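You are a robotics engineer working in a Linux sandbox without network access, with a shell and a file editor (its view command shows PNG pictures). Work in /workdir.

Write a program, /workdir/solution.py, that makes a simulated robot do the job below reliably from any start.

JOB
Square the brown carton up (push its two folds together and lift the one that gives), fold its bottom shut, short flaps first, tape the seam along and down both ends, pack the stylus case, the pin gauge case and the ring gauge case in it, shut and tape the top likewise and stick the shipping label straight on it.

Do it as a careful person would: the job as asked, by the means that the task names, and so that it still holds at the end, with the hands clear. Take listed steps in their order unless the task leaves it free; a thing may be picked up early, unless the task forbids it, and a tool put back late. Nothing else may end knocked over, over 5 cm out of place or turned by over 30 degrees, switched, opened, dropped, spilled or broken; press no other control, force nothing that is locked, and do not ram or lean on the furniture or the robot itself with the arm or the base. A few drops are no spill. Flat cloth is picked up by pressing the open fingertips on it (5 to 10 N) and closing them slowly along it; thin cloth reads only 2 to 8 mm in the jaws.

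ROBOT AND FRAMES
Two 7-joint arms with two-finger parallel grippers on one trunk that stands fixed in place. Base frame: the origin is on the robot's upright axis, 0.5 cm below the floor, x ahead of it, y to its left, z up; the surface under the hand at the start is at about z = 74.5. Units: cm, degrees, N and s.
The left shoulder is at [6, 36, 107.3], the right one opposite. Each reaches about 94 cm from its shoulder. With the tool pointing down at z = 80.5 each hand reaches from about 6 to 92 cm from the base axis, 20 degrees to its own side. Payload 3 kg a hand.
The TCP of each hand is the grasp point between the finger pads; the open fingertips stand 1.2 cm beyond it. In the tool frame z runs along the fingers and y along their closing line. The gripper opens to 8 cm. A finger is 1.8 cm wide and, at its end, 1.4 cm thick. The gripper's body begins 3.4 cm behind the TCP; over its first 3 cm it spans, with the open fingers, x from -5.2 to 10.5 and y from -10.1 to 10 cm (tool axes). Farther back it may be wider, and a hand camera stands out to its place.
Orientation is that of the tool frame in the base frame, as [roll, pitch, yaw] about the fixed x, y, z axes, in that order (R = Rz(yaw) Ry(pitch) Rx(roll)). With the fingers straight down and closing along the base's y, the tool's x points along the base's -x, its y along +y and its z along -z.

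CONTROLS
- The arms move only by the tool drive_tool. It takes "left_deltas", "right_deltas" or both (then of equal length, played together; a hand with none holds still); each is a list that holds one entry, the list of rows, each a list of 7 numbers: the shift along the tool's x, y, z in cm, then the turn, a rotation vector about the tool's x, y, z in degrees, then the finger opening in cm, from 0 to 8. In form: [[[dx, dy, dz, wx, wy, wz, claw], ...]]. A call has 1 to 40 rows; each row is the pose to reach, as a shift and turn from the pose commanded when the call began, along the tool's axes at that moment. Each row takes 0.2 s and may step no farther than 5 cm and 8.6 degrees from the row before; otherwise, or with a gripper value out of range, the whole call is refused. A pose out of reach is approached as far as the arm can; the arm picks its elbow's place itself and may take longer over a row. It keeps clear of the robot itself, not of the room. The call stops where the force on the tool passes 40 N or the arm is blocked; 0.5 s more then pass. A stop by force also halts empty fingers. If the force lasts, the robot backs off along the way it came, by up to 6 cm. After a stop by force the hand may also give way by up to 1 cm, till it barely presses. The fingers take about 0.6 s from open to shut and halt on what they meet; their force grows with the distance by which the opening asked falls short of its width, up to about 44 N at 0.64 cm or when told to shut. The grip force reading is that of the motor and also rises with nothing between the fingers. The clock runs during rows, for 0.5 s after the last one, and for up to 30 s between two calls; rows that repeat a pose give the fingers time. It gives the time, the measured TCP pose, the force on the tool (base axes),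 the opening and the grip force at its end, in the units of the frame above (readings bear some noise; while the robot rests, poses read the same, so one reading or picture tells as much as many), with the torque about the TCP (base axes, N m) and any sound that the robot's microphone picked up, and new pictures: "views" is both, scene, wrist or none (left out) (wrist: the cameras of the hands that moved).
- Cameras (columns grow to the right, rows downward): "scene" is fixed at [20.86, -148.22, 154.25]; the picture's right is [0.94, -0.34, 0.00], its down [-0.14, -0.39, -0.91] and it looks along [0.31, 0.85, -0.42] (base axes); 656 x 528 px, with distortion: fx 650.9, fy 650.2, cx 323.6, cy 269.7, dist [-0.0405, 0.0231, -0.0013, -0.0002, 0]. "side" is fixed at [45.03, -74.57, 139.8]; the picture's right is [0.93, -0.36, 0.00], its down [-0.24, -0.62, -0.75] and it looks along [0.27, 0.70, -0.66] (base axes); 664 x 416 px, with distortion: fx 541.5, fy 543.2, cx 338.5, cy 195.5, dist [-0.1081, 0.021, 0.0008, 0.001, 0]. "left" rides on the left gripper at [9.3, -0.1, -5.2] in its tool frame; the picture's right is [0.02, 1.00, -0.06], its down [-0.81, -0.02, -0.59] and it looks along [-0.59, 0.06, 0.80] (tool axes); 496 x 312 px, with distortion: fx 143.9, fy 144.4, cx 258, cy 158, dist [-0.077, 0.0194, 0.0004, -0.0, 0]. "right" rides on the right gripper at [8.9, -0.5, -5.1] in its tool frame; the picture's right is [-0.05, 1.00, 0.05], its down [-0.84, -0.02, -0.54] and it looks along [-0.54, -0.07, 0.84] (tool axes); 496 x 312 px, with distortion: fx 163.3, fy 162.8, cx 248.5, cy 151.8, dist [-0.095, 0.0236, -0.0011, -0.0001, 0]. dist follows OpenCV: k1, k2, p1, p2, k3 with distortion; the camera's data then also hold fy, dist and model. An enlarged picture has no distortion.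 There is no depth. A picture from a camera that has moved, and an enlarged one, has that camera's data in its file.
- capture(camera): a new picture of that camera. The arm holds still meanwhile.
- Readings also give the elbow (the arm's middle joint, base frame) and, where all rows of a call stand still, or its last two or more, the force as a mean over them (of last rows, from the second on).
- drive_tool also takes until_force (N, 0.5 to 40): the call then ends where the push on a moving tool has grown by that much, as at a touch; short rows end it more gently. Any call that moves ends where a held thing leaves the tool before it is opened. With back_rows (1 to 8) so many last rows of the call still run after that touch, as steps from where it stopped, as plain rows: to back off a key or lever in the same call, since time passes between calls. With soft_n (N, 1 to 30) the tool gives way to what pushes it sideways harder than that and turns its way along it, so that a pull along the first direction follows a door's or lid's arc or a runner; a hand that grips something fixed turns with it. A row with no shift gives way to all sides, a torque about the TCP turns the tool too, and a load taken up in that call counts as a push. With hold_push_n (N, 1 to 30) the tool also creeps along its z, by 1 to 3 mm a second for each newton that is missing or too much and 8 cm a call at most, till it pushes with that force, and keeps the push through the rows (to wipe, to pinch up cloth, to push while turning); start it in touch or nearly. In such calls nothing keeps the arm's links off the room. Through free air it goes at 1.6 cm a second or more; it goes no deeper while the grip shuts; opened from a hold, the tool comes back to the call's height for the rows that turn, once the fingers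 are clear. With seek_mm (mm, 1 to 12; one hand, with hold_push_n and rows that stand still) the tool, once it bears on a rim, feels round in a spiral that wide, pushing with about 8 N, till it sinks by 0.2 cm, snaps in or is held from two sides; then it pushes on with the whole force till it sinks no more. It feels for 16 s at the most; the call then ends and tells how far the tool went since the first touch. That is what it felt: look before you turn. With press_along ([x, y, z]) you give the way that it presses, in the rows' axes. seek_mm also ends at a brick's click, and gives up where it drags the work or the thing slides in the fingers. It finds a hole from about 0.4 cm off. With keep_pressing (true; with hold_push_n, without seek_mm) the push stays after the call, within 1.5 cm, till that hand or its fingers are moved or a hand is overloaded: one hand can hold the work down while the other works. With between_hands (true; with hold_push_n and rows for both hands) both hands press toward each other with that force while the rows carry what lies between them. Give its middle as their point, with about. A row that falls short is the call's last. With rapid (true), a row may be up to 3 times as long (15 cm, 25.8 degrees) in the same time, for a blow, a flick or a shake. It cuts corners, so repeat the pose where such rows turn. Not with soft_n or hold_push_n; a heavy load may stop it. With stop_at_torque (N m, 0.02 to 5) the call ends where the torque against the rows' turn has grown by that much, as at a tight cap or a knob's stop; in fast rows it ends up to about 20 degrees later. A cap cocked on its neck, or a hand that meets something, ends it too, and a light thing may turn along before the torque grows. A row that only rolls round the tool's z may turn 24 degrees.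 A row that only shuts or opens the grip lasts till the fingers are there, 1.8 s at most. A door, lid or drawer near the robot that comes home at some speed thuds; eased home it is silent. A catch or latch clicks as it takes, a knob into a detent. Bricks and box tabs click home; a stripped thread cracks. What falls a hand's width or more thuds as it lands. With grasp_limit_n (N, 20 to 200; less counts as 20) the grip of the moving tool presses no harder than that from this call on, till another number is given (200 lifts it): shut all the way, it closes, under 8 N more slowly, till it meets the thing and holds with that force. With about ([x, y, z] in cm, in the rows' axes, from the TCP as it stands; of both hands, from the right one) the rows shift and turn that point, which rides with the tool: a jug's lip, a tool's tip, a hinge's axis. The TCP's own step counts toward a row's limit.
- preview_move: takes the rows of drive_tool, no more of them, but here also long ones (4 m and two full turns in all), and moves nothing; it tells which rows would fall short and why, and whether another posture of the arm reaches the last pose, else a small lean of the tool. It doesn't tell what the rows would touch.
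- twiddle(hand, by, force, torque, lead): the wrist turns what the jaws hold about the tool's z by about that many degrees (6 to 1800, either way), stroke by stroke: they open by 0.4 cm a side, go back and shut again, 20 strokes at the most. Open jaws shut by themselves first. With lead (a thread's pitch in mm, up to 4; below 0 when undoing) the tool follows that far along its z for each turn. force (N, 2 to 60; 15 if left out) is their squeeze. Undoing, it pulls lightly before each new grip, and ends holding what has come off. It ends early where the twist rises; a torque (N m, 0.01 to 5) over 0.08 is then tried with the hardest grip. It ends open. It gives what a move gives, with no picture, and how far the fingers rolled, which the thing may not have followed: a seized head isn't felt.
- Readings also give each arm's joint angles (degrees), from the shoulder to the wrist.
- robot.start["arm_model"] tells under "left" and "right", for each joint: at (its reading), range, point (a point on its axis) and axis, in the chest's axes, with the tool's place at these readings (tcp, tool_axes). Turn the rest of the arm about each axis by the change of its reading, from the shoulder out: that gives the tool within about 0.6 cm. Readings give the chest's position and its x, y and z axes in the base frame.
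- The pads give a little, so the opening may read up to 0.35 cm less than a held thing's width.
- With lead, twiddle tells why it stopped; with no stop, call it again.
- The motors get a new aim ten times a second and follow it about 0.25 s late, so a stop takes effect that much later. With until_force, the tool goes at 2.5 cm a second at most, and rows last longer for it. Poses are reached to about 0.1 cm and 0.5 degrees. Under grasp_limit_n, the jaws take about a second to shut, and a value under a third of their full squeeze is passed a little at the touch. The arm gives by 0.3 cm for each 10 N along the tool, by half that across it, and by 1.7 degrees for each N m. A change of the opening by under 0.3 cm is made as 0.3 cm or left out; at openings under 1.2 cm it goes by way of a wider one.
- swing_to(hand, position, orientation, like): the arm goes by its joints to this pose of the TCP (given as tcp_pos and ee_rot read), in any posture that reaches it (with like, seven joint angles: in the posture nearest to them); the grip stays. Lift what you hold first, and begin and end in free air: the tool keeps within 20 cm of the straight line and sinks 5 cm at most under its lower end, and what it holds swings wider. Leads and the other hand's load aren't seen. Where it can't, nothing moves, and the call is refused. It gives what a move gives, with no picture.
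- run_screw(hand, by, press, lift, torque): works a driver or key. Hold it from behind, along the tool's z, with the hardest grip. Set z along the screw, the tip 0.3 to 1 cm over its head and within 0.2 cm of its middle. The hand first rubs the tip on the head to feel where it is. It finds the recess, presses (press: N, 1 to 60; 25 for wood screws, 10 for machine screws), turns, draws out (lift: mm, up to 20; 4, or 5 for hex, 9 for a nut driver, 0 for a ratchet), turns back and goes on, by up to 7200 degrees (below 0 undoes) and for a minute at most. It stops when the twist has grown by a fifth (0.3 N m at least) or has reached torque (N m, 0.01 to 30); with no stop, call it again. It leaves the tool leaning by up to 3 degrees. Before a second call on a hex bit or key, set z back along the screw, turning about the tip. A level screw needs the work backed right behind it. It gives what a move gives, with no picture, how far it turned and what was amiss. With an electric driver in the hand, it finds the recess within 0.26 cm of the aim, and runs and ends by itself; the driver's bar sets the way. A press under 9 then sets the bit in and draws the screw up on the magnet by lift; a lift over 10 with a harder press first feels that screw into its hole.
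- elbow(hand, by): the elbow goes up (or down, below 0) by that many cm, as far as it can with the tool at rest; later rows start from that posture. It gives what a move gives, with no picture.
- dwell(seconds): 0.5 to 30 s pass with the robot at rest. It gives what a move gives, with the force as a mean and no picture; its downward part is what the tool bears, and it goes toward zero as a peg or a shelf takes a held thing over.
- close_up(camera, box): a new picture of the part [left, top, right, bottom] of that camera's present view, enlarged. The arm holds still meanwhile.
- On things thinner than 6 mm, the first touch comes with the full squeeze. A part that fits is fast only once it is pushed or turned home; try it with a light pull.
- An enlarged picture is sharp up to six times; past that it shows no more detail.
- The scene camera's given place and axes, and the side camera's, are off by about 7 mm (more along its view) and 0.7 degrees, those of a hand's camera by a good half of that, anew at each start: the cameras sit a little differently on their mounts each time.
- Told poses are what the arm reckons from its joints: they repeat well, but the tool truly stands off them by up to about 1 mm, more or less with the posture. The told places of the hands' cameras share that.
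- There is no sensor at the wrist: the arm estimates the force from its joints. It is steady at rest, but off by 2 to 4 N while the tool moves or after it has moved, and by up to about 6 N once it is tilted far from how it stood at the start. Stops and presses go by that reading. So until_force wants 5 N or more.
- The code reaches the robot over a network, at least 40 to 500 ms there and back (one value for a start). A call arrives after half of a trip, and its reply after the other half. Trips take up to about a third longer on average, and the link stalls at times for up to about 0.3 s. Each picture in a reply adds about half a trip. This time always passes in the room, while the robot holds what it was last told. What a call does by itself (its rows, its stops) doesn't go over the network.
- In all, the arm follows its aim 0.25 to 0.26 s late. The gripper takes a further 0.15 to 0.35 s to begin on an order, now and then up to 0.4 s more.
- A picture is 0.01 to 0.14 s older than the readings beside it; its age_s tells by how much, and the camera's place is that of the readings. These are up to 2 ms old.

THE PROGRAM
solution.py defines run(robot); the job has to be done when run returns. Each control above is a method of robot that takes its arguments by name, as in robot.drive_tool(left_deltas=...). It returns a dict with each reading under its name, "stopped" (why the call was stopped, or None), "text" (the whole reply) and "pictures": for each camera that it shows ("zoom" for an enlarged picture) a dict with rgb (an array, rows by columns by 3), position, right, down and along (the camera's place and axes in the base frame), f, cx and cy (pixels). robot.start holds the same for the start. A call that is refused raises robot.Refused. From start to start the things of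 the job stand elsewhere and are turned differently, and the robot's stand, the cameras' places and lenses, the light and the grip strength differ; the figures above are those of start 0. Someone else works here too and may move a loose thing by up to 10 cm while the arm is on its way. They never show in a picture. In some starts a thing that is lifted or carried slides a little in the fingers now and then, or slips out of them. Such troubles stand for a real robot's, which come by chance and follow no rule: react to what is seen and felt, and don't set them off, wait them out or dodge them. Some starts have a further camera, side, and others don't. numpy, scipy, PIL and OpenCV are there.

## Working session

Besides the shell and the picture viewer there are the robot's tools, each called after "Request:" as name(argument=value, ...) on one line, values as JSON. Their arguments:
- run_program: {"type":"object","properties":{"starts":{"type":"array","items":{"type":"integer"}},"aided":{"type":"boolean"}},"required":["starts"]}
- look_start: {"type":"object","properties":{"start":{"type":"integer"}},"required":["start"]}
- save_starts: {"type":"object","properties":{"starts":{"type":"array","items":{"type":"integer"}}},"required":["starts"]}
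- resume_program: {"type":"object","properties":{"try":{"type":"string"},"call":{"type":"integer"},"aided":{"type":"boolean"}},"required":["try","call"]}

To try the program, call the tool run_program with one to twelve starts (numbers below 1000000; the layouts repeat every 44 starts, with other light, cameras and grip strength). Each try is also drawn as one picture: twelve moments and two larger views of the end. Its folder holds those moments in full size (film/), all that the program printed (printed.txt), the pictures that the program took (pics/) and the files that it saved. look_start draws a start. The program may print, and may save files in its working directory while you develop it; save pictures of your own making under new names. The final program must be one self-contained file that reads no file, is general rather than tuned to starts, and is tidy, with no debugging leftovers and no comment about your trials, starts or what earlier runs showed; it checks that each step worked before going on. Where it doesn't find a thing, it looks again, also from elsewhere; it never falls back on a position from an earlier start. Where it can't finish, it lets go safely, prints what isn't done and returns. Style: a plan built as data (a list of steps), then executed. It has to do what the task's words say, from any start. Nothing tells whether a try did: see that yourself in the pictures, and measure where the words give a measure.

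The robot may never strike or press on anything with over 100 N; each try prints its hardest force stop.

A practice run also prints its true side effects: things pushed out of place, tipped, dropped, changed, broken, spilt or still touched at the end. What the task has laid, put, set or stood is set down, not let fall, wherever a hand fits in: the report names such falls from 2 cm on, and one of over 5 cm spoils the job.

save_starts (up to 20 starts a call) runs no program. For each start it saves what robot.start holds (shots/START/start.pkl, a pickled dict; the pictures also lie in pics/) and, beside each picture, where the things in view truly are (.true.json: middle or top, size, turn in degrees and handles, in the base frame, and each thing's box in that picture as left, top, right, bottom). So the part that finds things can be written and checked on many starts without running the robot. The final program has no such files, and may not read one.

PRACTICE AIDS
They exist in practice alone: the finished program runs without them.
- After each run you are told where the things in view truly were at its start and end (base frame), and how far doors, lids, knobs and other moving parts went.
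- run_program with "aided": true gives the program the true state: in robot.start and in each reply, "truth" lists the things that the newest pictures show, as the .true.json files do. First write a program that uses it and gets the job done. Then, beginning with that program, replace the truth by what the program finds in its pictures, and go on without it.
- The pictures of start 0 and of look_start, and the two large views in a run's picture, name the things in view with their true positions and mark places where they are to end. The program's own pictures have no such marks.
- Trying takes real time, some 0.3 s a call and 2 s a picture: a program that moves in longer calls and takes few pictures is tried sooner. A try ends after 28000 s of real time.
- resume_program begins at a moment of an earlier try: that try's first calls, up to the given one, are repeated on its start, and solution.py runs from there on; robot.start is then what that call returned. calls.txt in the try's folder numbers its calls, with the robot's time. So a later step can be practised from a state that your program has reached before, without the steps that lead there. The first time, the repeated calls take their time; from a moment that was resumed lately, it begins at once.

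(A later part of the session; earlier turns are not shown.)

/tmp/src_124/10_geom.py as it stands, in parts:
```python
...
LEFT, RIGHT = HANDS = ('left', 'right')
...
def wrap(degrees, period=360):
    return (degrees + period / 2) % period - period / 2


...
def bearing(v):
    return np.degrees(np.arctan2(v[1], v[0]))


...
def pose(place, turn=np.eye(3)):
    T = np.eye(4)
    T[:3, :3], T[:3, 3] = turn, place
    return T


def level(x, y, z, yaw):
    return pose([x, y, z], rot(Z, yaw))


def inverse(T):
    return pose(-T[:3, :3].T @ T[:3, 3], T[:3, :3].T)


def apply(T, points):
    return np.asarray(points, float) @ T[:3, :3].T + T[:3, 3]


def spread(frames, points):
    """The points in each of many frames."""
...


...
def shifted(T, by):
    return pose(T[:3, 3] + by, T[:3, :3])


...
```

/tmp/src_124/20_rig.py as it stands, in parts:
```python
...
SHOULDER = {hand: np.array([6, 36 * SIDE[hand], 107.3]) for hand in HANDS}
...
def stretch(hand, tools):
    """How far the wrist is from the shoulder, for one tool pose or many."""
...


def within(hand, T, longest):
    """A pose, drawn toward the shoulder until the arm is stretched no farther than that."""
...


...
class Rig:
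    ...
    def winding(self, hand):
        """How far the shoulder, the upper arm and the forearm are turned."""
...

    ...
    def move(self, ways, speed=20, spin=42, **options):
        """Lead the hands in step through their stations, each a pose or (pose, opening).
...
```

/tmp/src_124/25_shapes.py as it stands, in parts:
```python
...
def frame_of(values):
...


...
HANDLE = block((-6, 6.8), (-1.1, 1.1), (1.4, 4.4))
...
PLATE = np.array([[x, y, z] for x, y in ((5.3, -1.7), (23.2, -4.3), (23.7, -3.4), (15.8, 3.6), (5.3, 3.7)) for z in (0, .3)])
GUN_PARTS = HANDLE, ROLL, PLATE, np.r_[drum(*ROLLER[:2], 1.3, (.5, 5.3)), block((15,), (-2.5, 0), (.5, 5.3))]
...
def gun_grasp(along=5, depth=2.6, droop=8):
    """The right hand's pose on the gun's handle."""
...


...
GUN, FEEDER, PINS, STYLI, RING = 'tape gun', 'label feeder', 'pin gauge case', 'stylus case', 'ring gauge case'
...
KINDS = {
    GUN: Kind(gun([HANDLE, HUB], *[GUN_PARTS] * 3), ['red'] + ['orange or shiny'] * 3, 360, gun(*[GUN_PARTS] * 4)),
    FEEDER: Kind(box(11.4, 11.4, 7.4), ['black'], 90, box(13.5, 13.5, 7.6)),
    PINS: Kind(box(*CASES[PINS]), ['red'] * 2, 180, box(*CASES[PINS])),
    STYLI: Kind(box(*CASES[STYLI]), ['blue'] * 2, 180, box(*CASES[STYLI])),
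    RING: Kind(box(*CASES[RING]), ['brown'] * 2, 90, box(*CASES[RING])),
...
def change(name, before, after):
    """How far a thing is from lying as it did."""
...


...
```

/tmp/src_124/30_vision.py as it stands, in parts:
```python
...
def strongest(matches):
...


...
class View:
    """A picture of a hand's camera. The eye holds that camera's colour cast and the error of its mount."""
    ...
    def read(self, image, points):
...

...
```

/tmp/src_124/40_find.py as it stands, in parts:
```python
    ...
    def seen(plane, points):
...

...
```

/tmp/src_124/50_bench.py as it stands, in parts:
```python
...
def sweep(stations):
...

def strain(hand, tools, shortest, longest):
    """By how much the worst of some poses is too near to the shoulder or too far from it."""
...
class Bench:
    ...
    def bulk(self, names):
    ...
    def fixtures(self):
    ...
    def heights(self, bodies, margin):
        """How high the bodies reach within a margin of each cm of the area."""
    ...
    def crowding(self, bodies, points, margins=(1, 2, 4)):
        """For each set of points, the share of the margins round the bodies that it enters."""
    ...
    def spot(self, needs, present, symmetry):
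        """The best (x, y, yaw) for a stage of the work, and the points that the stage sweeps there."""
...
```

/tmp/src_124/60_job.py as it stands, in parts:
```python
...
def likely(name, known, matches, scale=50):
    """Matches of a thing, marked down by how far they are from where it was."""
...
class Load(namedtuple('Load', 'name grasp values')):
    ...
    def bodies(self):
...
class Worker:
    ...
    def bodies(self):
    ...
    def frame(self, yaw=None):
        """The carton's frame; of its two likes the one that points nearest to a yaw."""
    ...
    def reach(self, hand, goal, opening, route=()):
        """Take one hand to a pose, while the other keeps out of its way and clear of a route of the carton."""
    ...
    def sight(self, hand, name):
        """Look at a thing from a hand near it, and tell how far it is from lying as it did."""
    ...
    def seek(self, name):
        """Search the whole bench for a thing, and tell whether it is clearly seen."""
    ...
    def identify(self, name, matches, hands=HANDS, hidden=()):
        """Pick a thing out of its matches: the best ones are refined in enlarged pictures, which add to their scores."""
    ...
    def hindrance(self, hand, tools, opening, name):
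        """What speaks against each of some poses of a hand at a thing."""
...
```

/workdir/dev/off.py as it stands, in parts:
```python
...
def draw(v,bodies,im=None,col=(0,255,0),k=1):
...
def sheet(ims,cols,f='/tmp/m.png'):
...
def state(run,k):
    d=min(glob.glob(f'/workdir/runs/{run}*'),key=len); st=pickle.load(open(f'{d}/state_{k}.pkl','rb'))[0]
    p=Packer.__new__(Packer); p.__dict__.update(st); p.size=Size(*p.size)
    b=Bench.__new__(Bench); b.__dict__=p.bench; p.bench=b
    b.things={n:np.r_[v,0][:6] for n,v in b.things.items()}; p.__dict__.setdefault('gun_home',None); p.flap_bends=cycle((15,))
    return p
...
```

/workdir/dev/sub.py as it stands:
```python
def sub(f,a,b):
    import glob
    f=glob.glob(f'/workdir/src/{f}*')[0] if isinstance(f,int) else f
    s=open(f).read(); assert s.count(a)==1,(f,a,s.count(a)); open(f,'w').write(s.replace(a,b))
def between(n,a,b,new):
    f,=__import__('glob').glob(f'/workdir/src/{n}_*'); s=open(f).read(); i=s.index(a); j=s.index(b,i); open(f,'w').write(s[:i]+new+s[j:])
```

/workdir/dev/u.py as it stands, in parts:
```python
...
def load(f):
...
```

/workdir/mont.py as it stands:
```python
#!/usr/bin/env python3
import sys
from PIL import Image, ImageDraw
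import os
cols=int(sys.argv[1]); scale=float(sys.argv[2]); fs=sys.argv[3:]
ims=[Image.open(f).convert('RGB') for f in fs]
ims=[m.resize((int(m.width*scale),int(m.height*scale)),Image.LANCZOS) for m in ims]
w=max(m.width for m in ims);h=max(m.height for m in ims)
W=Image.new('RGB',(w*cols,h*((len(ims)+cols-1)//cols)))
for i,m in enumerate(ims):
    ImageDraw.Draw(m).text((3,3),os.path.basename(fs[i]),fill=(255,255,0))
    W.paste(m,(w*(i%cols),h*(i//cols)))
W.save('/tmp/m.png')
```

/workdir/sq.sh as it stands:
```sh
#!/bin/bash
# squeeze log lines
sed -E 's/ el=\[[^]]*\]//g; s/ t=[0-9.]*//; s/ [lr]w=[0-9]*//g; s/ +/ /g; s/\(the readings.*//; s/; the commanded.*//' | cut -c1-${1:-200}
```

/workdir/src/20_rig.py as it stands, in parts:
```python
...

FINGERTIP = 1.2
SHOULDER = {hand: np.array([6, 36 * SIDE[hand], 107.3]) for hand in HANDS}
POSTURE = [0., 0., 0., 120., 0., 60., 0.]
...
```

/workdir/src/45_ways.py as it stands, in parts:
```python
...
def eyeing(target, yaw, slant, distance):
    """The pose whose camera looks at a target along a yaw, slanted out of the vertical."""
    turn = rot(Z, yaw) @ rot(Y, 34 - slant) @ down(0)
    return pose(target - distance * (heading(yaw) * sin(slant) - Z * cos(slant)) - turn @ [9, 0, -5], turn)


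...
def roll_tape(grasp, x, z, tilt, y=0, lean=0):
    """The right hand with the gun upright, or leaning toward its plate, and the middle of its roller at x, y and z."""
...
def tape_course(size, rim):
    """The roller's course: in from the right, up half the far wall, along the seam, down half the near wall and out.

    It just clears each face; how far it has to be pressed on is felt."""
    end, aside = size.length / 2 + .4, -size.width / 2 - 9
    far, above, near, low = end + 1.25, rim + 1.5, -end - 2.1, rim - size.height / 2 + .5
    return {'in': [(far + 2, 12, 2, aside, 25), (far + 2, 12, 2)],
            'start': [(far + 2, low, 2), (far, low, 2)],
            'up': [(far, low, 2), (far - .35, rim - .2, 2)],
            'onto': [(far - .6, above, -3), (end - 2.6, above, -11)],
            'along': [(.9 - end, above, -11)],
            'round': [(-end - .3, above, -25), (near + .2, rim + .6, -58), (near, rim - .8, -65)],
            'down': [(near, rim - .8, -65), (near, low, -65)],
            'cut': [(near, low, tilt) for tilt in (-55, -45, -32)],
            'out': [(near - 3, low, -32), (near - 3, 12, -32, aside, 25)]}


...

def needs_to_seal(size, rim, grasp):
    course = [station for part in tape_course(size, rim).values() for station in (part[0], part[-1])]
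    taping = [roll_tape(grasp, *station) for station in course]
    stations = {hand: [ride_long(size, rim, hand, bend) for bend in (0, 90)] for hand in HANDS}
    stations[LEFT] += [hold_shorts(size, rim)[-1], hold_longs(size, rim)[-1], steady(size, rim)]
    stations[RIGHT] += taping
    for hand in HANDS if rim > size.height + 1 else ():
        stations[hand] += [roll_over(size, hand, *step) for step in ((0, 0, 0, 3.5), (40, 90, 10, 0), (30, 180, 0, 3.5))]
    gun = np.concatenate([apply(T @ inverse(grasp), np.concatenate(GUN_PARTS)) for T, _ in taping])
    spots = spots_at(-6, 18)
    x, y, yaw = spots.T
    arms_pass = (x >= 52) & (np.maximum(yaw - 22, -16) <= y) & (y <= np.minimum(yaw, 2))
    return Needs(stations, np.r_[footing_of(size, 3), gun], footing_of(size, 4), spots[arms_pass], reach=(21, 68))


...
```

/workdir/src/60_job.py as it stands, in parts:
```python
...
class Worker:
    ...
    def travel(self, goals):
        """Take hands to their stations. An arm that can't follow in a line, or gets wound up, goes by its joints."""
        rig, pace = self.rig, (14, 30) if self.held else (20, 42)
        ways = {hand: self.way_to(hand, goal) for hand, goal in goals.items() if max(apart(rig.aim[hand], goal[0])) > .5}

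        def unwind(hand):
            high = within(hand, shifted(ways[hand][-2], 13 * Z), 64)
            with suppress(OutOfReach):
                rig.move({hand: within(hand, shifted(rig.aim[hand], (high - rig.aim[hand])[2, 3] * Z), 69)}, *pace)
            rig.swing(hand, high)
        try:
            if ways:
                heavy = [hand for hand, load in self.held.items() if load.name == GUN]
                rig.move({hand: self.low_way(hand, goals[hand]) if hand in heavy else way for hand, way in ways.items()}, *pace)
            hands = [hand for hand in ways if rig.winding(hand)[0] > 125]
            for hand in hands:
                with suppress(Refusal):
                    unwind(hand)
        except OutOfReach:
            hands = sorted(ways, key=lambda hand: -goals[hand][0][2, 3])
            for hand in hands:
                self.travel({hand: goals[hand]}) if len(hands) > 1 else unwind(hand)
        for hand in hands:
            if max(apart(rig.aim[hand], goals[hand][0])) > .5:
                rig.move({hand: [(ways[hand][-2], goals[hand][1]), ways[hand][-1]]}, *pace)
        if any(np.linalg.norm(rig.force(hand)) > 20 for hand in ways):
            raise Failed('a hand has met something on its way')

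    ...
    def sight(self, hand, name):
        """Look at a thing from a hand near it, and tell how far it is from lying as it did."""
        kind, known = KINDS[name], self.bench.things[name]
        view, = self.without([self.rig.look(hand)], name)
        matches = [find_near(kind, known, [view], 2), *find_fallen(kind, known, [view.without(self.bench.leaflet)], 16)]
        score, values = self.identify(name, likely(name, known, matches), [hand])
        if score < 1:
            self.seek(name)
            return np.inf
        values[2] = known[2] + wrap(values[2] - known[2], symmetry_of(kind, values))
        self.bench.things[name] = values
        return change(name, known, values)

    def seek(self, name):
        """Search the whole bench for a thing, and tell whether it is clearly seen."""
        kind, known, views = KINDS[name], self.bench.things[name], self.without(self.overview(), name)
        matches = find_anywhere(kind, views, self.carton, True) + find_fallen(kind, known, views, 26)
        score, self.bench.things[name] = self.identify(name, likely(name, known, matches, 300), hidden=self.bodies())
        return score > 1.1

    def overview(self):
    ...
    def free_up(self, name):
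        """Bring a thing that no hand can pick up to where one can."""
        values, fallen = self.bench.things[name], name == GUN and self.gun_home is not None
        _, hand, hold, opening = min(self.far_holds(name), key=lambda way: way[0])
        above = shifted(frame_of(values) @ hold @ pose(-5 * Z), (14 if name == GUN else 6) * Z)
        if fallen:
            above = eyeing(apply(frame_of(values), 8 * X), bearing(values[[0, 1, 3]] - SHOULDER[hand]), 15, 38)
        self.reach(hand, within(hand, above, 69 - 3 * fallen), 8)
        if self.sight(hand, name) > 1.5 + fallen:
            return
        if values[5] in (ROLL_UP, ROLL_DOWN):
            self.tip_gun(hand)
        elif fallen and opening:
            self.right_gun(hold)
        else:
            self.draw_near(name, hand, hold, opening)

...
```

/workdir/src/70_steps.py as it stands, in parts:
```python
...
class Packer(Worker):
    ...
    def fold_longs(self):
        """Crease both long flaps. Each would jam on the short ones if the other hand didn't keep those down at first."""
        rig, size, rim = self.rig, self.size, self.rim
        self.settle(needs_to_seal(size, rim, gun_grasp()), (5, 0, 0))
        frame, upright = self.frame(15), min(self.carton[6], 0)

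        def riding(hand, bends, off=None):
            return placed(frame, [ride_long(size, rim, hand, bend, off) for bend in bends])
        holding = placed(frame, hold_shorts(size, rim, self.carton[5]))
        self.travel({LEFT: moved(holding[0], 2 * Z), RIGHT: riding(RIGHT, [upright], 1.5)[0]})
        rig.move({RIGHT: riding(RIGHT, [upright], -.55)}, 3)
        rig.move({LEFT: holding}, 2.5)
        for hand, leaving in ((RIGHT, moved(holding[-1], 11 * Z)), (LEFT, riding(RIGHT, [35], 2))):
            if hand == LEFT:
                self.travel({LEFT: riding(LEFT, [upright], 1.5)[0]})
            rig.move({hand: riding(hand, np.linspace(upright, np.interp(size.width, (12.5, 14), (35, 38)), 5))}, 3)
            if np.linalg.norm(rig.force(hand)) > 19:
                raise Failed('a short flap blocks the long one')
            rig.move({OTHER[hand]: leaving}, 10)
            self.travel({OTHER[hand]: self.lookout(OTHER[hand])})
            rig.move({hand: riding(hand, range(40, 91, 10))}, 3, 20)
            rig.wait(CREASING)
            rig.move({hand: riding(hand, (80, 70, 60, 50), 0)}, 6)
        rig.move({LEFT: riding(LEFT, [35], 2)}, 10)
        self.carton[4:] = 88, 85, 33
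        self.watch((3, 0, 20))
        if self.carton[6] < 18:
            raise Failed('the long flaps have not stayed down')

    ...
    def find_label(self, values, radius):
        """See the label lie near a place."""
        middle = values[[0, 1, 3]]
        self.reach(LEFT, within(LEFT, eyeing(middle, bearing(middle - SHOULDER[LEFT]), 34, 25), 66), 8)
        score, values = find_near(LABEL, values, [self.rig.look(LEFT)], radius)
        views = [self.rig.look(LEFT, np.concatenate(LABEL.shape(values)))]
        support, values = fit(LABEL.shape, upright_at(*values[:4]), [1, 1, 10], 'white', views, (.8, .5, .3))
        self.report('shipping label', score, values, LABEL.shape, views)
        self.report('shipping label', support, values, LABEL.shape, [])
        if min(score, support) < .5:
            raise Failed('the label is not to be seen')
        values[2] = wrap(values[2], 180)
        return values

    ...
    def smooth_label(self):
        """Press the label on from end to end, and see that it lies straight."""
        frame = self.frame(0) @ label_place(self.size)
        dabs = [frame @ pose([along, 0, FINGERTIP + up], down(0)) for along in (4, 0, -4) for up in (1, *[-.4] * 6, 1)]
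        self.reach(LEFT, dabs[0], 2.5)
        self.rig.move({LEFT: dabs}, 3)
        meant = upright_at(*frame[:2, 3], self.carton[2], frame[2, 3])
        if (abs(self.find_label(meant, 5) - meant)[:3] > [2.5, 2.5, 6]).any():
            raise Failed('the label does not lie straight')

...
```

View /tmp/m.png

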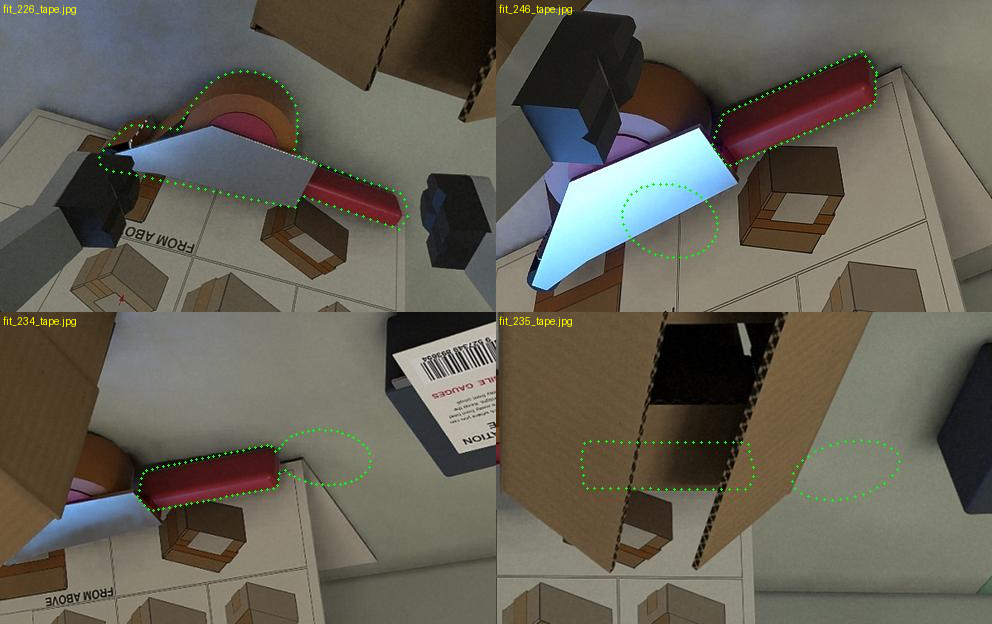

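```bash
cd /workdir && f(){ echo "--- $1"; n=$(grep -n -m1 "^!!.*$2" runs/124_start$1/log.txt | cut -d: -f1); sed -n "$((n-$3)),$((n+$4))p" runs/124_start$1/log.txt | sed -E 's/ [a-z][bt]=-?[0-9]*//g' | ./sq.sh 190; }; f 108 stick 9 0; f 46 stick 8 0; f 88 reach 5 0; f 107 label 5 8; f 65 reach 4 0; f 83 reach 2 7
```

```text
--- 108
#384 r:[ 48.9 -4.9 104.9] e=0.50 F=[4 0 8] g=2.2 heard: rip, rip, rip, rip
#385 r:[32.1 -8.5 97.5] e=0.24 F=[ 3 1 -1] g=2.2 q=[ -7 -17 29 171 110 80 -35] 
#386 r:[30.8 -8.8 95.1] e=0.31 F=[ 2 2 -3] g=2.2 q=[ -8 -11 29 172 112 81 -46] 
#387 r:[31.3 -8.7 95.1] e=0.27 F=[ 2 2 -4] g=2.2 q=[ -8 -10 29 171 111 81 -47] 
#388 r:[31.7 -8.7 95.2] e=0.29 F=[ 2 2 -2] g=2.2 q=[ -8 -10 29 170 111 80 -46] 
#389 r:[32 -8.6 95.1] e=0.33 F=[-1 1 -3] g=2.2 q=[ -8 -9 29 170 111 80 -46] heard: rip
#390 r:[32.5 -8.5 91.3] e=0.31 F=[-0 0 -2] g=2.3 
#391 r:[33 -8.4 91.3] e=0.28 F=[ 1 0 -2] g=2.4 
#392 r:[33.3 -8.3 91.3] e=0.32 F=[-1 -0 -3] g=2.5 
!! Failed('the tape does not stick') ['tape_seam:1920', 'roll_end:1903']
--- 46
#407 r:[ 52.5 -11.5 105 ] e=0.18 F=[1 2 3] g=2.2 heard: rip, rip, rip
#408 r:[ 35.5 -13.4 97.3] e=0.12 F=[-3 2 -4] g=2.2 q=[ 83 -82 -103 172 8 15 9] 
#409 r:[ 34.5 -13.5 95.4] e=0.11 F=[-2 2 -4] g=2.2 q=[ 82 -83 -108 173 5 15 1] 
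#410 r:[ 34.9 -13.5 95.4] e=0.14 F=[-1 2 -6] g=2.2 q=[ 83 -83 -108 172 5 15 1] 
#411 r:[ 35.2 -13.4 95.4] e=0.27 F=[-9 2 -5] g=2.2 q=[ 84 -83 -108 172 5 15 2] 
#412 r:[ 35.6 -13.4 91.6] e=0.29 F=[-8 1 -3] g=2.3 q=[ 87 -85 -115 169 2 15 -1] 
#413 r:[ 36.1 -13.3 91.6] e=0.29 F=[-9 2 -2] g=2.3 
#414 r:[ 36.5 -13.3 91.6] e=0.29 F=[-10 2 -3] g=2.4 
!! Failed('the tape does not stick') ['tape_seam:1920', 'roll_end:1903']
--- 88
#251 l:[50.8 8 92.4] e=0.71 F=[-2 -1 18] g=7.0 
#252 l:[50.9 8 92.4] e=0.95 F=[-2 -1 25] g=7.0 
#253 r:[ 42.4 -1 111.2] e=0.38 F=[ 4 -2 4] g=2.2 heard: rip, rip, rip, rip
#254 r:[ 27 -6.5 104.8] e=1.12 F=[ 2 -3 -4] g=2.2 q=[ 78 -52 -46 174 90 32 -20] right hand out of reach, approached as far as the arm can: row 38 (row 38: joint 4 at its end (1 is at the sho
#255 r:[ 26.9 -6.4 104.6] e=3.65 F=[ 2 -2 -6] g=2.2 q=[ 83 -56 -51 174 89 27 -22] right hand out of reach, approached as far as the arm can: row 1 (row 1: joint 4 at its end (1 is at the sho
!! OutOfReach('a pose is out of reach') ['tape_seam:1918', 'roll:1892', 'move:229', 'follow:237']
--- 107
#485 l:[ 54.4 -13 85.8] e=0.80 F=[-3 4 21] g=2.5 
#486 l:[ 54.4 -13 86.2] e=0.21 F=[-0 -0 -2] g=2.5 
#487 l:[54.7 -9 99.7] e=0.20 F=[-1 1 -1] g=8.0 r:[ 39.8 -41.1 114.7] e=0.03 F=[ 1 -1 -1] g=0.0 
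 shipping label 0.60 58.50 -12.40 14.07 84.18 1.00 0.00 
 shipping label 0.48 58.50 -12.40 14.07 84.18 1.00 0.00 
!! Failed('the label is not to be seen') ['smooth_label:2063', 'find_label:2021']
#492 l:[54.7 -9 99.7] e=0.21 F=[-1 1 -1] g=8.0 r:[ 39.8 -41.1 114.7] e=0.04 F=[ 1 -1 -1] g=3.0 
#493 l:[ 54.8 -9 104.7] e=0.23 F=[-0 -1 -1] g=8.0 r:[ 39.2 -41.6 119.5] e=0.08 F=[ 2 -1 -4] g=3.0 
#494 l:[ 40.2 18.1 114.6] e=0.32 F=[-2 -3 -1] g=0.0 r:[ 39.8 -38 114.7] e=0.09 F=[ 2 -2 -3] g=0.0 
#495 swing left [ 28. -42. -1. 150. 2. 56. -8.]
 carton 0.80 57.93 -9.91 9.75 74.66 90.00 90.00 90.46 
== 21 press the label down (call 497)
#498 l:[ 62.3 -11.7 86.4] e=0.06 F=[-1 -1 -1] g=2.5 r:[ 39.9 -43.8 114.6] e=0.06 F=[ 1 -0 -2] g=0.0 
#499 l:[ 54.4 -13.1 85.8] e=0.79 F=[-5 4 12] g=2.5 
--- 65
#467 r:[ 65.5 -33.7 88.4] e=0.08 F=[ 1 0 -1] g=0.0 
== 21 press the label down (call 467)
#468 l:[ 65.9 -17.8 86.1] e=0.66 F=[1 0 1] g=2.5 r:[ 45.1 -50.4 114 ] e=0.20 F=[-0 0 -0] g=0.0 left hand out of reach, approached as far as the arm can: row 20 (row 20: the arm is stretched;
#469 l:[ 65.9 -18 86.2] e=7.67 F=[1 0 1] g=2.5 left hand out of reach, approached as far as the arm can: row 2 (row 2: the arm is stretched; short by 0.6 cm and 0.0 degrees)
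!! OutOfReach('a pose is out of reach') ['smooth_label:2061', 'move:229', 'follow:237', 'drive:2183']
--- 83
#103 r:[ 48.2 -39.4 84.5] e=0.10 F=[2 1 0] g=3.5 q=[ 86 -58 -112 166 7 -33 -52] 
#104 r:[ 48.6 -39.1 84.1] e=3.29 F=[0 0 0] g=3.5 q=[ 89 -58 -114 165 5 -33 -50] right hand out of reach, approached as far as the arm can: row 1 (row 1: joint 6 at its end (1 is at the shoul
!! OutOfReach('a pose is out of reach') ['stand_up:1799', 'move:229', 'follow:237', 'drive:2183']
#108 l:[ 42 1.1 113.3] e=0.06 F=[ 0 -1 0] g=3.0 r:[ 48.6 -39.1 84.2] e=0.05 F=[1 0 0] g=3.5 q=[ 88 -58 -114 165 5 -33 -50] 
#109 l:[ 41.4 1.5 118.1] e=0.07 F=[1 1 0] g=3.0 r:[ 46.6 -40.2 88 ] e=0.08 F=[ 2 -0 0] g=3.5 q=[ 76 -51 -104 170 6 -27 -46] 
#110 l:[ 42 2.6 113.3] e=0.06 F=[-0 0 1] g=0.0 r:[ 41.9 -53.4 113.3] e=0.16 F=[ 2 1 -0] g=0.0 
 carton 0.69 60.01 -25.33 -83.54 73.31 66.25 0.00 0.00 
== 4 stand it bottom up (call 112)
#113 r:[ 48.2 -39.9 84.2] e=0.07 F=[-1 -0 2] g=3.5 
#114 r:[ 50.7 -37.8 81.9] e=0.04 F=[ 0 -0 1] g=3.5 
```

```bash
cd /workdir && ls runs/124_start108/pics/*.png | awk -F/ '{print $4}' | tr '\n' ' ' | grep -o '3[5-9][0-9]_[a-z]*.png\|4[0-4][0-9]_[a-z]*.png' | tr '\n' ' '; echo; ls runs/124_start46/pics/*.png | awk -F/ '{print $4}' | tr '\n' ' ' | grep -o '3[89][0-9]_[a-z]*.png\|4[0-6][0-9]_[a-z]*.png' | tr '\n' ' '; for s in 108 46; do n=$(grep -n -m1 "^!!.*stick" runs/124_start$s/log.txt | cut -d: -f1); echo; sed -n "$((n-32)),$((n-9))p;$((n+1)),$((n+3))p" runs/124_start$s/log.txt | grep -v '^#[0-9]* t=[0-9.]* l:[^r]*$' | ./sq.sh 110; done
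```

```text
350_left.png 351_right.png 360_left.png 361_right.png 370_left.png 371_right.png 395_left.png 396_right.png 402_right.png 403_zoom.png 412_left.png 413_zoom.png 448_scene.png 449_zoom.png 
380_right.png 389_left.png 390_right.png 399_left.png 400_right.png 422_left.png 423_right.png 425_right.png 426_zoom.png 439_left.png 440_zoom.png 469_scene.png 
 grasp 0.66 4.86 2.72 16.36 
#363 swing left [ 46. 3. -3. 113. -2. 55. 56.]
#370 r:[73.1 0.3 98.4] e=0.17 F=[ 4 0 -1] g=2.2 
#371 r:[72.8 0.2 98.5] e=0.15 F=[ 5 0 -2] g=2.2 
#372 r:[72.5 0.1 98.5] e=0.07 F=[ 6 1 -3] g=2.2 
#373 r:[72 0 98.5] e=0.10 F=[ 7 1 -3] g=2.2 heard: rip
#374 r:[ 71.3 -0.2 102.8] e=0.06 F=[ 6 1 -4] g=2.3 heard: rip
#375 r:[ 65.3 -1.4 105.2] e=0.17 F=[ 2 -0 -2] g=2.2 
#376 r:[ 65.2 -1.4 104.9] e=0.19 F=[ 2 -0 -2] g=2.2 
#377 r:[ 65.2 -1.4 104.9] e=0.33 F=[ 2 -0 6] g=2.2 heard: rip
#378 r:[ 65.2 -1.4 104.9] e=0.51 F=[ 1 -0 10] g=2.2 
#384 r:[ 48.9 -4.9 104.9] e=0.50 F=[4 0 8] g=2.2 heard: rip, rip, rip, rip
#396 l:[57.6 4 86.2] e=0.94 F=[-1 -2 23] g=7.0 r:[33.3 -8.3 91.3] e=0.32 F=[-1 -0 -3] g=2.5 
#397 l:[56.9 6.8 88.6] e=0.10 F=[-1 -4 0] g=7.0 r:[33.5 -8.3 93.3] e=0.21 F=[ 1 -0 -3] g=2.5 
#398 r:[ 55 -27.6 89.8] e=0.16 F=[ 1 -1 -3] g=2.4 l:[ 40 24.9 114.2] e=0.04 F=[-0 -2 -0] g=0.0 heard: snap

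#380 r:[ 80.4 -16.8 103.1] e=0.19 F=[-3 2 -5] g=2.2 q=[ 150 -64 -119 64 6 69 91] 
#381 r:[ 73.7 -18.4 129 ] e=0.22 F=[-3 1 -5] g=2.2 q=[ 143 -46 -109 60 11 84 106] 
#383 r:[ 80.4 -16.7 103.1] e=0.26 F=[-2 2 -4] g=2.2 q=[ 151 -64 -120 64 6 69 91] 
#384 r:[ 79.5 -8.2 104.9] e=0.24 F=[-3 1 -6] g=2.2 q=[ 151 -75 -108 67 17 62 85] 
 grasp 0.64 5.15 2.77 7.48 
#394 r:[77.4 -8.6 98.6] e=0.23 F=[-2 3 -5] g=2.2 q=[ 147 -78 -110 75 19 58 78] 
#395 r:[77 -8.6 98.6] e=0.25 F=[-2 3 -5] g=2.2 q=[ 147 -77 -110 76 19 58 78] 
#396 r:[76.8 -8.8 98.6] e=0.11 F=[ 3 2 -4] g=2.2 q=[ 146 -77 -110 78 19 57 77] heard: rip
#397 r:[ 76 -8.8 102.9] e=0.21 F=[ 3 2 -7] g=2.3 q=[ 143 -73 -107 81 20 56 79] heard: rip
#398 r:[ 69.5 -9.6 105.2] e=0.10 F=[-1 3 -6] g=2.2 q=[ 131 -70 -100 102 20 46 67] 
#399 r:[ 69.6 -9.6 105.1] e=0.03 F=[-3 3 -2] g=2.2 q=[ 131 -71 -101 102 20 46 67] 
#400 r:[ 69.5 -9.6 105.1] e=0.19 F=[-3 2 5] g=2.2 q=[ 131 -70 -101 102 20 46 67] heard: rip
#418 l:[62.2 -3.9 86.6] e=1.03 F=[ 1 0 19] g=7.0 r:[ 36.5 -13.3 91.6] e=0.29 F=[-10 2 -2] g=2.4 
#419 l:[61.8 -1.1 88.9] e=0.09 F=[ 1 -1 0] g=7.0 r:[ 36.7 -13.3 93.6] e=0.10 F=[-4 2 -6] g=2.4 q=[ 87 -84 -111
#420 r:[ 63 -39.6 88.8] e=0.04 F=[-3 2 -4] g=2.2 l:[ 43.9 17.5 114.8] e=0.15 F=[ 0 -2 -2] g=0.0 heard: snap
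```

```bash
cd /workdir && ./mont.py 2 1 runs/124_start108/pics/449_zoom.png runs/124_start46/pics/470_zoom.png; grep -A1 -h "r:\[[^]]* 1[12][0-9][. ][0-9 ]*\] e=[^g]*g=2.[23] " runs/12[34]_*/log.txt | grep -B1 -A1 " 1\(1[4-9]\|2[0-9]\)[. ][0-9 ]*\] e=[^g]*g=2.[23] " | ./sq.sh 130 | head -30
```

```text
--
#381 r:[ 73.7 -18.4 129 ] e=0.22 F=[-3 1 -5] g=2.2 q=[ 143 -46 -109 60 11 84 106] 
#383 r:[ 80.4 -16.7 103.1] e=0.26 F=[-2 2 -4] g=2.2 q=[ 151 -64 -120 64 6 69 91] 
--
--
#440 r:[ 74.4 -18.4 129 ] e=0.21 F=[-3 1 -5] g=2.2 q=[ 143 -46 -108 60 11 82 107] 
#442 r:[ 80.2 -17 103.1] e=0.22 F=[-3 3 -4] g=2.2 q=[ 148 -63 -118 68 5 66 93] 
--
--
#402 r:[ 77.8 -26 127.7] e=0.18 F=[ 0 0 -5] g=2.2 q=[ 144 -39 -127 60 25 80 103] 
#404 r:[ 80.9 -25.6 102.5] e=0.18 F=[ 0 0 -6] g=2.2 q=[ 144 -52 -131 77 24 60 85] 
--
--
#263 r:[ 78.8 -56.6 117 ] e=0.30 F=[-2 -0 -3] g=2.2 q=[ 131 -40 -128 63 -23 74 -28] 
#265 r:[ 79.9 -56.9 80.2] e=0.32 F=[-2 -1 -3] g=2.2 q=[ 134 -63 -142 79 -35 37 -25] 
```

View /tmp/m.png

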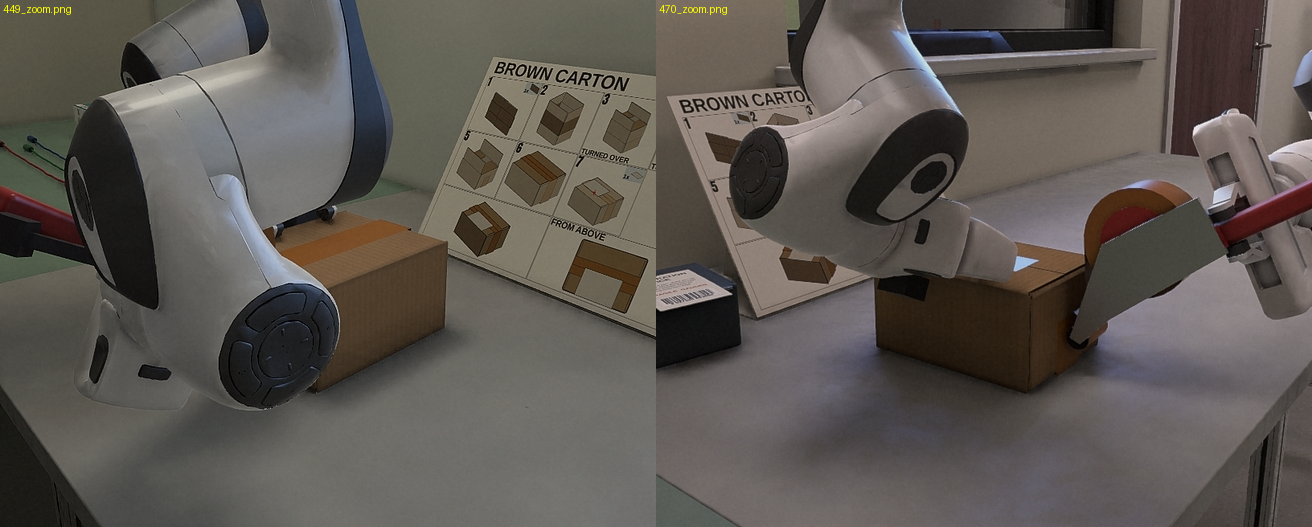

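```bash
cd /workdir && cat > /tmp/o.py <<'E'
exec(open('/workdir/dev/off.py').read())
d='/workdir/runs/124_start46'; p=state('124_start46',17); fr=p.frame(15); print(p.size,p.rim,p.carton)
f=d+'/pics/470_zoom.png'; q=json.load(open(f[:-3]+'json')); q={k:np.array(v) if isinstance(v,list) else v for k,v in q.items()}; q['rgb']=np.array(Image.open(f).convert('RGB'))
v=View(q,pose([0,0,300]),0,{'mount':np.zeros(6),'cast':np.zeros(2)}); v.clear[:]=1
p.carton[4:]=90,90,90
g=gun_grasp(5.15,2.77,7.48); c=tape_course(p.size,p.rim); T=shifted(fr@roll_tape(g,*c['down'][1])[0],2.2*fr[:3,0]); print(T[:3,3])
im=draw(v,p.bodies(),k=2); im=draw(v,[apply(T@inverse(g),PLATE)],im,(255,255,0),2); im=draw(v,[apply(T@inverse(g),HANDLE)],im,(255,255,0),2)
Image.fromarray(im[200:850,400:]).save('/tmp/m.png')
E
python3 /tmp/o.py
```

```text
Size(length=np.float64(19.817482370781622), width=np.float64(14.517482370781597), height=np.float64(10.143076770282464)) 10.343076770282464 [ 61.89 -10.58   6.38  74.86  90.07  85.    28.43]
[ 36.81 -13.25  91.61]<string>:37: DeprecationWarning: Pickle, copy, and deepcopy support will be removed from itertools in Python 3.14.
```

View /tmp/m.png

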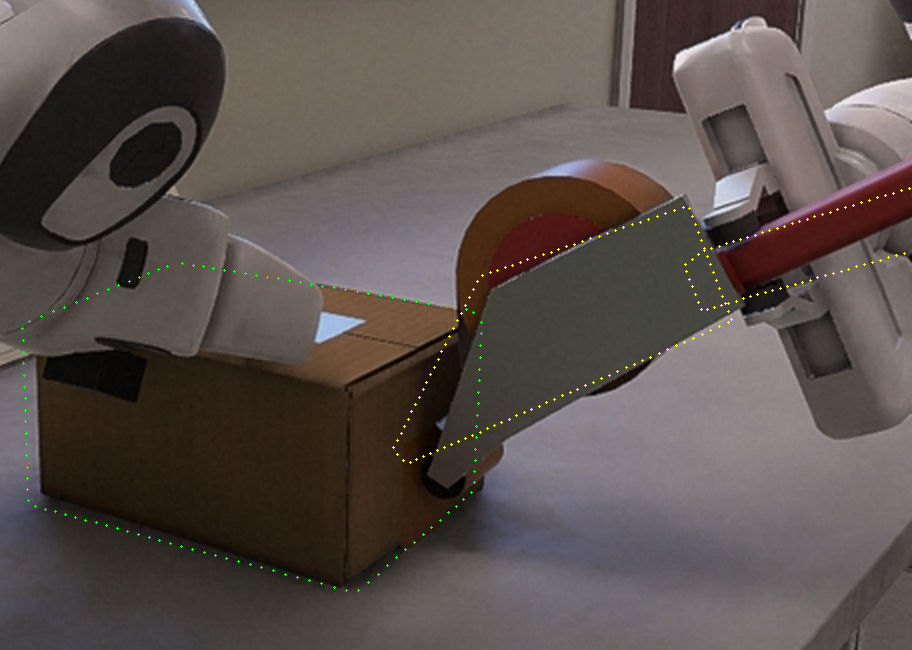

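```bash
cd /workdir && grep -h "shipping label" runs/12[034]_*/log.txt | awk '{printf "%s ", $3} NR%2==0{printf "| "}'; echo; python3 - <<'E'
exec(open('dev/sub.py').read())
sub(45,"""            'along': [(.9 - end, above, -11)],
            'round': [(-end - .3, above, -25),""","""            'along': [(-end, above, -11)],
            'round': [(-end - .7, above, -25),""")
sub(45,"(near, low, -65)],","(near, low, -74)],")
sub(45,"for tilt in (-55, -45, -32)],","for tilt in (-65, -55, -45, -32)],")
between(45,"def needs_to_seal(","    stations = {hand: [ride_long",'''def needs_to_seal(size, rim):
    course = [station for part in tape_course(size, rim).values() for station in (part[0], part[-1])]
    taping = [roll_tape(gun_grasp(droop=droop), *station) for station, droop in product(course, (8, 17))]
''')
sub(45,"gun = np.concatenate([apply(T @ inverse(grasp), np.concatenate(GUN_PARTS)) for T, _ in taping])",
       "gun = np.concatenate([apply(roll_tape(np.eye(4), *station)[0], np.concatenate(GUN_PARTS)) for station in course])")
sub(45,"reach=(21, 68)","reach=(20.5, 68)")
sub(70,"needs_to_seal(size, rim, gun_grasp())","needs_to_seal(size, rim)")
sub(70,"if min(score, support) < .5:","if score + support < .9:")
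sub(70,"""        self.reach(LEFT, dabs[0], 2.5)
        self.rig.move({LEFT: dabs}, 3)
""","""        hand = min(HANDS, key=lambda hand: stretch(hand, dabs[0]))
        self.reach(hand, dabs[0], 2.5)
        self.rig.move({hand: dabs}, 3)
""")
sub(60,"""        try:
            if ways:
                heavy = [hand for hand, load in self.held.items() if load.name == GUN]
""","""        heavy = [hand for hand, load in self.held.items() if load.name == GUN]
        try:
            if ways:
""")
sub(60,"hands = [hand for hand in ways if rig.winding(hand)[0] > 125]","hands = [hand for hand in ways if rig.winding(hand)[0] > 125 and hand not in heavy]")
sub(60,"""        if score < 1:
            self.seek(name)
""","""        if score < (.9 if change(name, known, values) < 1.5 else 1):
            self.seek(name, (score, values))
""")
sub(60,'''    def seek(self, name):
        """Search the whole bench for a thing, and tell whether it is clearly seen."""''','''    def seek(self, name, *doubtful):
        """Search the whole bench for a better match of a thing, and tell whether it is clearly seen."""''')
sub(60,"""        score, self.bench.things[name] = self.identify(name, likely(name, known, matches, 300), hidden=self.bodies())
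        return score > 1.1
""",'''        best = self.identify(name, likely(name, known, matches, 300), hidden=self.bodies())
        score, self.bench.things[name] = strongest([best, *doubtful])
        return score > 1.1

    def vantages(self, name):
        """For each hand the pose from which it sees a thing best past the carton, as (cost, hand, pose)."""
        points = np.concatenate(KINDS[name].bulk(self.bench.things[name]))[::3]
        middle, forms = (points.min(0) + points.max(0)) / 2, np.array(list(product(range(-60, 61, 15), range(10, 56, 5))))
        for hand in HANDS:
            tools = np.array([eyeing(middle, bearing(middle - SHOULDER[hand]) + turn, slant, 36) for turn, slant in forms])
            rays = np.linspace(points, spread(tools, CAMERA[None]), 20, axis=2)
            costs = (self.hindrance(hand, tools, 8, name) + 10 * self.bench.crowding(self.bodies(), rays, (1,)).mean(1)
                     + strain(hand, tools[:, None], 30, 64) + abs(forms) @ [.01, .04] + .5 * (hand == LEFT))
            yield costs.min(), hand, tools[costs.argmin()]
''')
sub(60,"""        above = shifted(frame_of(values) @ hold @ pose(-5 * Z), (14 if name == GUN else 6) * Z)
        if fallen:
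            above = eyeing(apply(frame_of(values), 8 * X), bearing(values[[0, 1, 3]] - SHOULDER[hand]), 15, 38)
        self.reach(hand, within(hand, above, 69 - 3 * fallen), 8)
        if self.sight(hand, name) > 1.5 + fallen:
            return
""","""        eye, above = hand, shifted(frame_of(values) @ hold @ pose(-5 * Z), (14 if name == GUN else 6) * Z)
        if fallen:
            _, eye, above = min(self.vantages(name), key=lambda way: way[0])
        self.reach(eye, within(eye, above, 69), 8)
        if self.sight(eye, name) > 1.5 + fallen:
            return
""")
sub(45,"- turn @ [9, 0, -5], turn)","- turn @ CAMERA, turn)")
sub(20,"FINGERTIP = 1.2\n","FINGERTIP, CAMERA = 1.2, np.array([9, 0, -5])\n")
E
sed -n '/^def needs_to_seal/,/^def needs_to_pack/p' src/45_ways.py | head -8
sed -i "s/p.flap_bends=cycle((15,))/p.flap_bends=iter([15]*99)/" dev/off.py; grep -n "del state" dev/dbg*.py
cat > /tmp/s.py <<'E'
exec(open('/workdir/dev/off.py').read())
import os,warnings; warnings.simplefilter('ignore')
for d in sorted(glob.glob('/workdir/runs/12[04]_*')):
    s=''
    for k in (6,16):
        if not os.path.exists(d+f'/state_{k+1}.pkl'): continue
        p=state(d.split('/')[-1],k); old=state(d.split('/')[-1],k+1); fr=old.frame(15)
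        g,_=p.bench.spot(needs_to_seal(p.size,p.rim),p.carton[:3],180); g[2]=wrap(g[2],180)
        T=roll_tape(gun_grasp(droop=17),*tape_course(p.size,p.rim)['down'][0])[0]
        s+=f'| {old.carton[:3].round().astype(int)} {stretch(RIGHT,fr@T):.1f} > {g.astype(int)} {stretch(RIGHT,level(g[0],g[1],p.bench.z,g[2])@T):.1f} c{p.bench.cost:.0f}'
    print(d.split('start')[1],s)
E
python3 /tmp/s.py | sed 's/  */ /g'
```

```text
0.83 0.98 | 0.89 1.00 | 0.80 0.96 | 0.81 1.00 | 0.73 0.90 | 0.78 0.90 | 0.81 0.97 | 0.88 1.00 | 0.79 0.96 | 0.83 0.96 | 0.82 0.98 | 0.88 1.00 | 0.84 0.98 | 0.88 1.00 | 0.80 0.98 | 0.60 0.48 | 0.67 0.69 | 0.81 0.97 | 0.91 1.00 | 0.82 0.96 | 0.82 0.92 | 0.89 0.99 | 0.90 1.00 | 0.81 0.96 | 0.82 0.95 | 0.86 1.00 | 0.83 0.96 | 0.88 1.00 | 0.70 0.86 | 0.85 0.97 | 0.78 0.96 | 0.83 0.99 | 0.86 0.98 | 0.89 0.99 | 0.89 1.00 | 0.82 0.96 | 0.84 0.96 | 0.86 0.98 | 
def needs_to_seal(size, rim):
    course = [station for part in tape_course(size, rim).values() for station in (part[0], part[-1])]
    taping = [roll_tape(gun_grasp(droop=droop), *station) for station, droop in product(course, (8, 17))]
    stations = {hand: [ride_long(size, rim, hand, bend) for bend in (0, 90)] for hand in HANDS}
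    stations[LEFT] += [hold_shorts(size, rim)[-1], hold_longs(size, rim)[-1], steady(size, rim)]
    stations[RIGHT] += taping
    for hand in HANDS if rim > size.height + 1 else ():
        stations[hand] += [roll_over(size, hand, *step) for step in ((0, 0, 0, 3.5), (40, 90, 10, 0), (30, 180, 0, 3.5))]
dev/dbg2.py:14:    rig = packer.rig; state = dict(packer.__dict__); del state['rig']
13 | [ 60 -10 14] 19.2 > [56 2 18] 19.4 c4| [ 58 -11 12] 18.3 > [60 -6 12] 20.6 c2
14 | [ 60 -10 15] 19.7 > [ 62 -10 12] 20.3 c4| [ 58 -11 13] 18.8 > [60 -8 12] 20.4 c2
15 | [60 -4 13] 19.7 > [58 0 6] 20.2 c3
16 | [61 -8 13] 18.3 > [56 0 0] 20.9 c3| [60 -8 12] 19.6 > [62 -8 6] 20.0 c3
17 | [ 61 -10 13] 18.1 > [58 2 6] 21.1 c3
18 | [ 60 -16 6] 14.9 > [ 60 -16 6] 14.6 c35
19 | [54 2 19] 18.1 > [56 2 18] 19.3 c5
20 | [ 60 -10 14] 18.2 > [62 -8 12] 19.4 c8
22 | [ 56 -10 14] 15.1 > [ 56 -10 12] 14.4 c22| [ 58 -10 12] 18.5 > [58 -2 12] 20.6 c3
24 | [ 58 -10 14] 17.1 > [ 58 -10 12] 15.9 c15| [ 58 -11 13] 18.4 > [60 -8 12] 20.3 c2
105 | [ 60 -10 13] 17.9 > [56 2 6] 20.0 c3| [58 -7 13] 17.8 > [62 -8 6] 20.2 c2
106 | [ 57 -16 6] 11.5 > [58 2 6] 20.8 c43
107 | [ 60 -10 13] 19.0 > [ 62 -10 12] 20.1 c6| [ 58 -10 12] 18.3 > [60 -8 12] 20.1 c3
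108 | [ 60 -10 13] 17.9 > [62 -8 12] 19.4 c8| [58 -3 12] 18.8 > [60 -2 6] 21.1 c3
124 | [ 60 -10 13] 19.1 > [60 -4 12] 19.5 c3| [ 58 -10 13] 18.1 > [60 -6 12] 20.4 c2
46 | [ 60 -10 14] 18.5 > [58 2 6] 20.9 c3| [ 62 -11 6] 18.7 > [62 -6 0] 20.9 c3
51 | [55 2 17] 17.7 > [56 2 18] 18.9 c6| [58 -8 12] 18.4 > [62 -8 6] 20.7 c3
65 | [54 2 6] 18.7 > [54 2 6] 19.0 c5| [ 64 -16 -6] 19.0 > [ 64 -16 -6] 18.8 c4
81 | [61 -8 13] 18.0 > [56 2 6] 19.8 c3| [60 -7 6] 19.0 > [60 -2 6] 21.1 c3
82 | [56 0 0] 21.1 > [56 0 0] 21.3 c3| [56 -4 17] 19.3 > [58 -2 12] 20.4 c3
83 | [56 2 7] 19.5 > [56 2 6] 19.9 c4| [57 -1 13] 19.0 > [56 0 6] 20.2 c3
88 | [52 2 19] 14.6 > [52 2 18] 14.7 c22| [60 -4 6] 19.5 > [62 -6 0] 20.9 c3
```

```bash
cd /workdir && cat > /tmp/s.py <<'E'
exec(open('/workdir/dev/off.py').read())
import os,warnings; warnings.simplefilter('ignore')
ims=[]
for d in ('124_start88','124_start106','120_start22','120_start24'):
    p=state(d,6); n=needs_to_seal(p.size,p.rim); b=p.bench
    g,sw=b.spot(n,p.carton[:3],180)
    h=b.heights(b.fixtures(),0); im=np.uint8(np.dstack([np.clip((h-70)*7,0,255)]*3)); im=cv2.resize(im,None,fx=4,fy=4,interpolation=0)
    for q in sw: cv2.circle(im,(int((q[1]+100.5)*4),int((q[0]-9.5)*4)),2,(255,0,0) if b.crowding(b.fixtures(),q[None],(2,)) else (0,int(np.clip(255-(q[2]-b.z)*8,40,255)),80),-1)
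    ims.append(im[::-1,::-1][40:400,160:640]); print(d,g,b.things[FEEDER][:3],b.leaflet[0][[0,2]][:,:2].ravel(),np.array(p.size))
    for x in (52,54,56,58,60,62):
        s=''
        for y,yaw in ((2,18),(2,6),(-4,18),(-4,0),(-10,12),(-10,-6),(-16,6),(-16,-6)):
            fr=level(x,y,b.z,yaw); c=[int(3*b.crowding(bod,apply(fr,pts))) for bod in (b.leaflet,b.bulk([FEEDER])) for pts in (sweep(n.stations[LEFT]),np.r_[n.swept,sweep(n.stations[RIGHT])])]
            s+=f" {''.join(map(str,c))}/{stretch(RIGHT,fr@np.array([T for T,_ in n.stations[RIGHT]])).min():.0f}"
        print(x,s)
sheet(ims,2)
E
python3 /tmp/s.py
```

```text
124_start88 [52.  2. 18.] [79.16 19.12 22.57] [ 95.32 -31.54  88.98  13.52] [20.67 13.37  9.81]
52  0010/15 0030/18 0010/12 0030/15 0000/9 0010/12 0000/7 0010/8
54  0020/16 0030/19 0020/14 0030/16 0010/11 0010/13 0000/9 0010/9
56  0030/18 0030/20 0030/16 0030/17 0030/13 0020/15 0010/10 0010/10
58  0030/20 0031/21 0030/18 0030/18 0030/15 1030/16 0010/12 1010/12
60  0031/21 0032/22 0030/20 0030/19 0030/17 2030/17 0010/14 1010/13
62  0033/23 0033/23 0031/22 1031/21 0030/19 3030/19 1010/16 3010/15
124_start106 [58.  2.  6.] [75.45 18.45 12.25] [ 88.18 -42.45  85.04   2.44] [19.93 14.73 10.66]
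52  0030/15 0030/18 0030/12 0030/15 0030/9 0020/12 0000/7 0010/8
54  0030/16 0031/19 0030/14 0030/16 0030/11 0030/13 0010/9 1010/9
56  0031/18 0033/20 0030/16 0031/17 0030/13 0030/15 0010/11 1020/10
58  0033/20 0033/21 0031/18 0031/18 0030/15 0030/16 0020/13 2020/12
60  0133/21 0033/22 0133/20 1031/19 0030/17 1030/17 0020/14 3010/13
62  0233/23 0133/23 0133/21 1031/21 1130/19 2030/19 1030/16 3010/15
120_start22 [ 56. -10.  12.] [73.37 24.51 15.68] [ 80.3  -39.61  85.     5.14] [18.18 12.88  9.16]
52  0030/16 0030/19 0030/14 0030/16 0010/11 0020/13 0000/8 0000/9
54  0030/18 0030/20 0030/16 0030/17 0010/12 0010/14 0000/10 0000/10
56  0031/19 0031/21 0030/17 0030/18 0010/14 0010/16 0000/12 1000/11
58  0032/21 0031/22 0030/19 0030/19 0030/16 1010/17 0010/14 2000/13
60  0133/23 0031/23 0130/21 1130/20 0130/18 1010/18 1110/16 3000/14
62  0232/25 0131/25 0330/23 2130/22 1330/20 3120/20 2310/18 3100/16
120_start24 [ 58. -10.  12.] [76.97 22.88 78.13] [ 94.21 -44.9   88.88   5.82] [18.73 15.03  9.52]
52  0010/16 0030/19 0020/13 0020/15 0000/10 0020/12 0000/8 0000/9
54  0030/17 0030/19 0030/15 0020/17 0010/12 0020/14 0000/10 0000/10
56  0030/19 0031/20 0030/17 0030/18 0010/14 0020/15 0000/12 0000/11
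58  0031/21 0031/22 0030/19 0030/19 0010/16 0020/17 0000/14 0000/12
60  0032/23 0031/23 0030/21 0030/20 0020/18 0020/18 0010/15 1000/14
62  0033/24 0031/24 0030/23 0030/22 0030/20 1020/19 0010/17 3010/16
```

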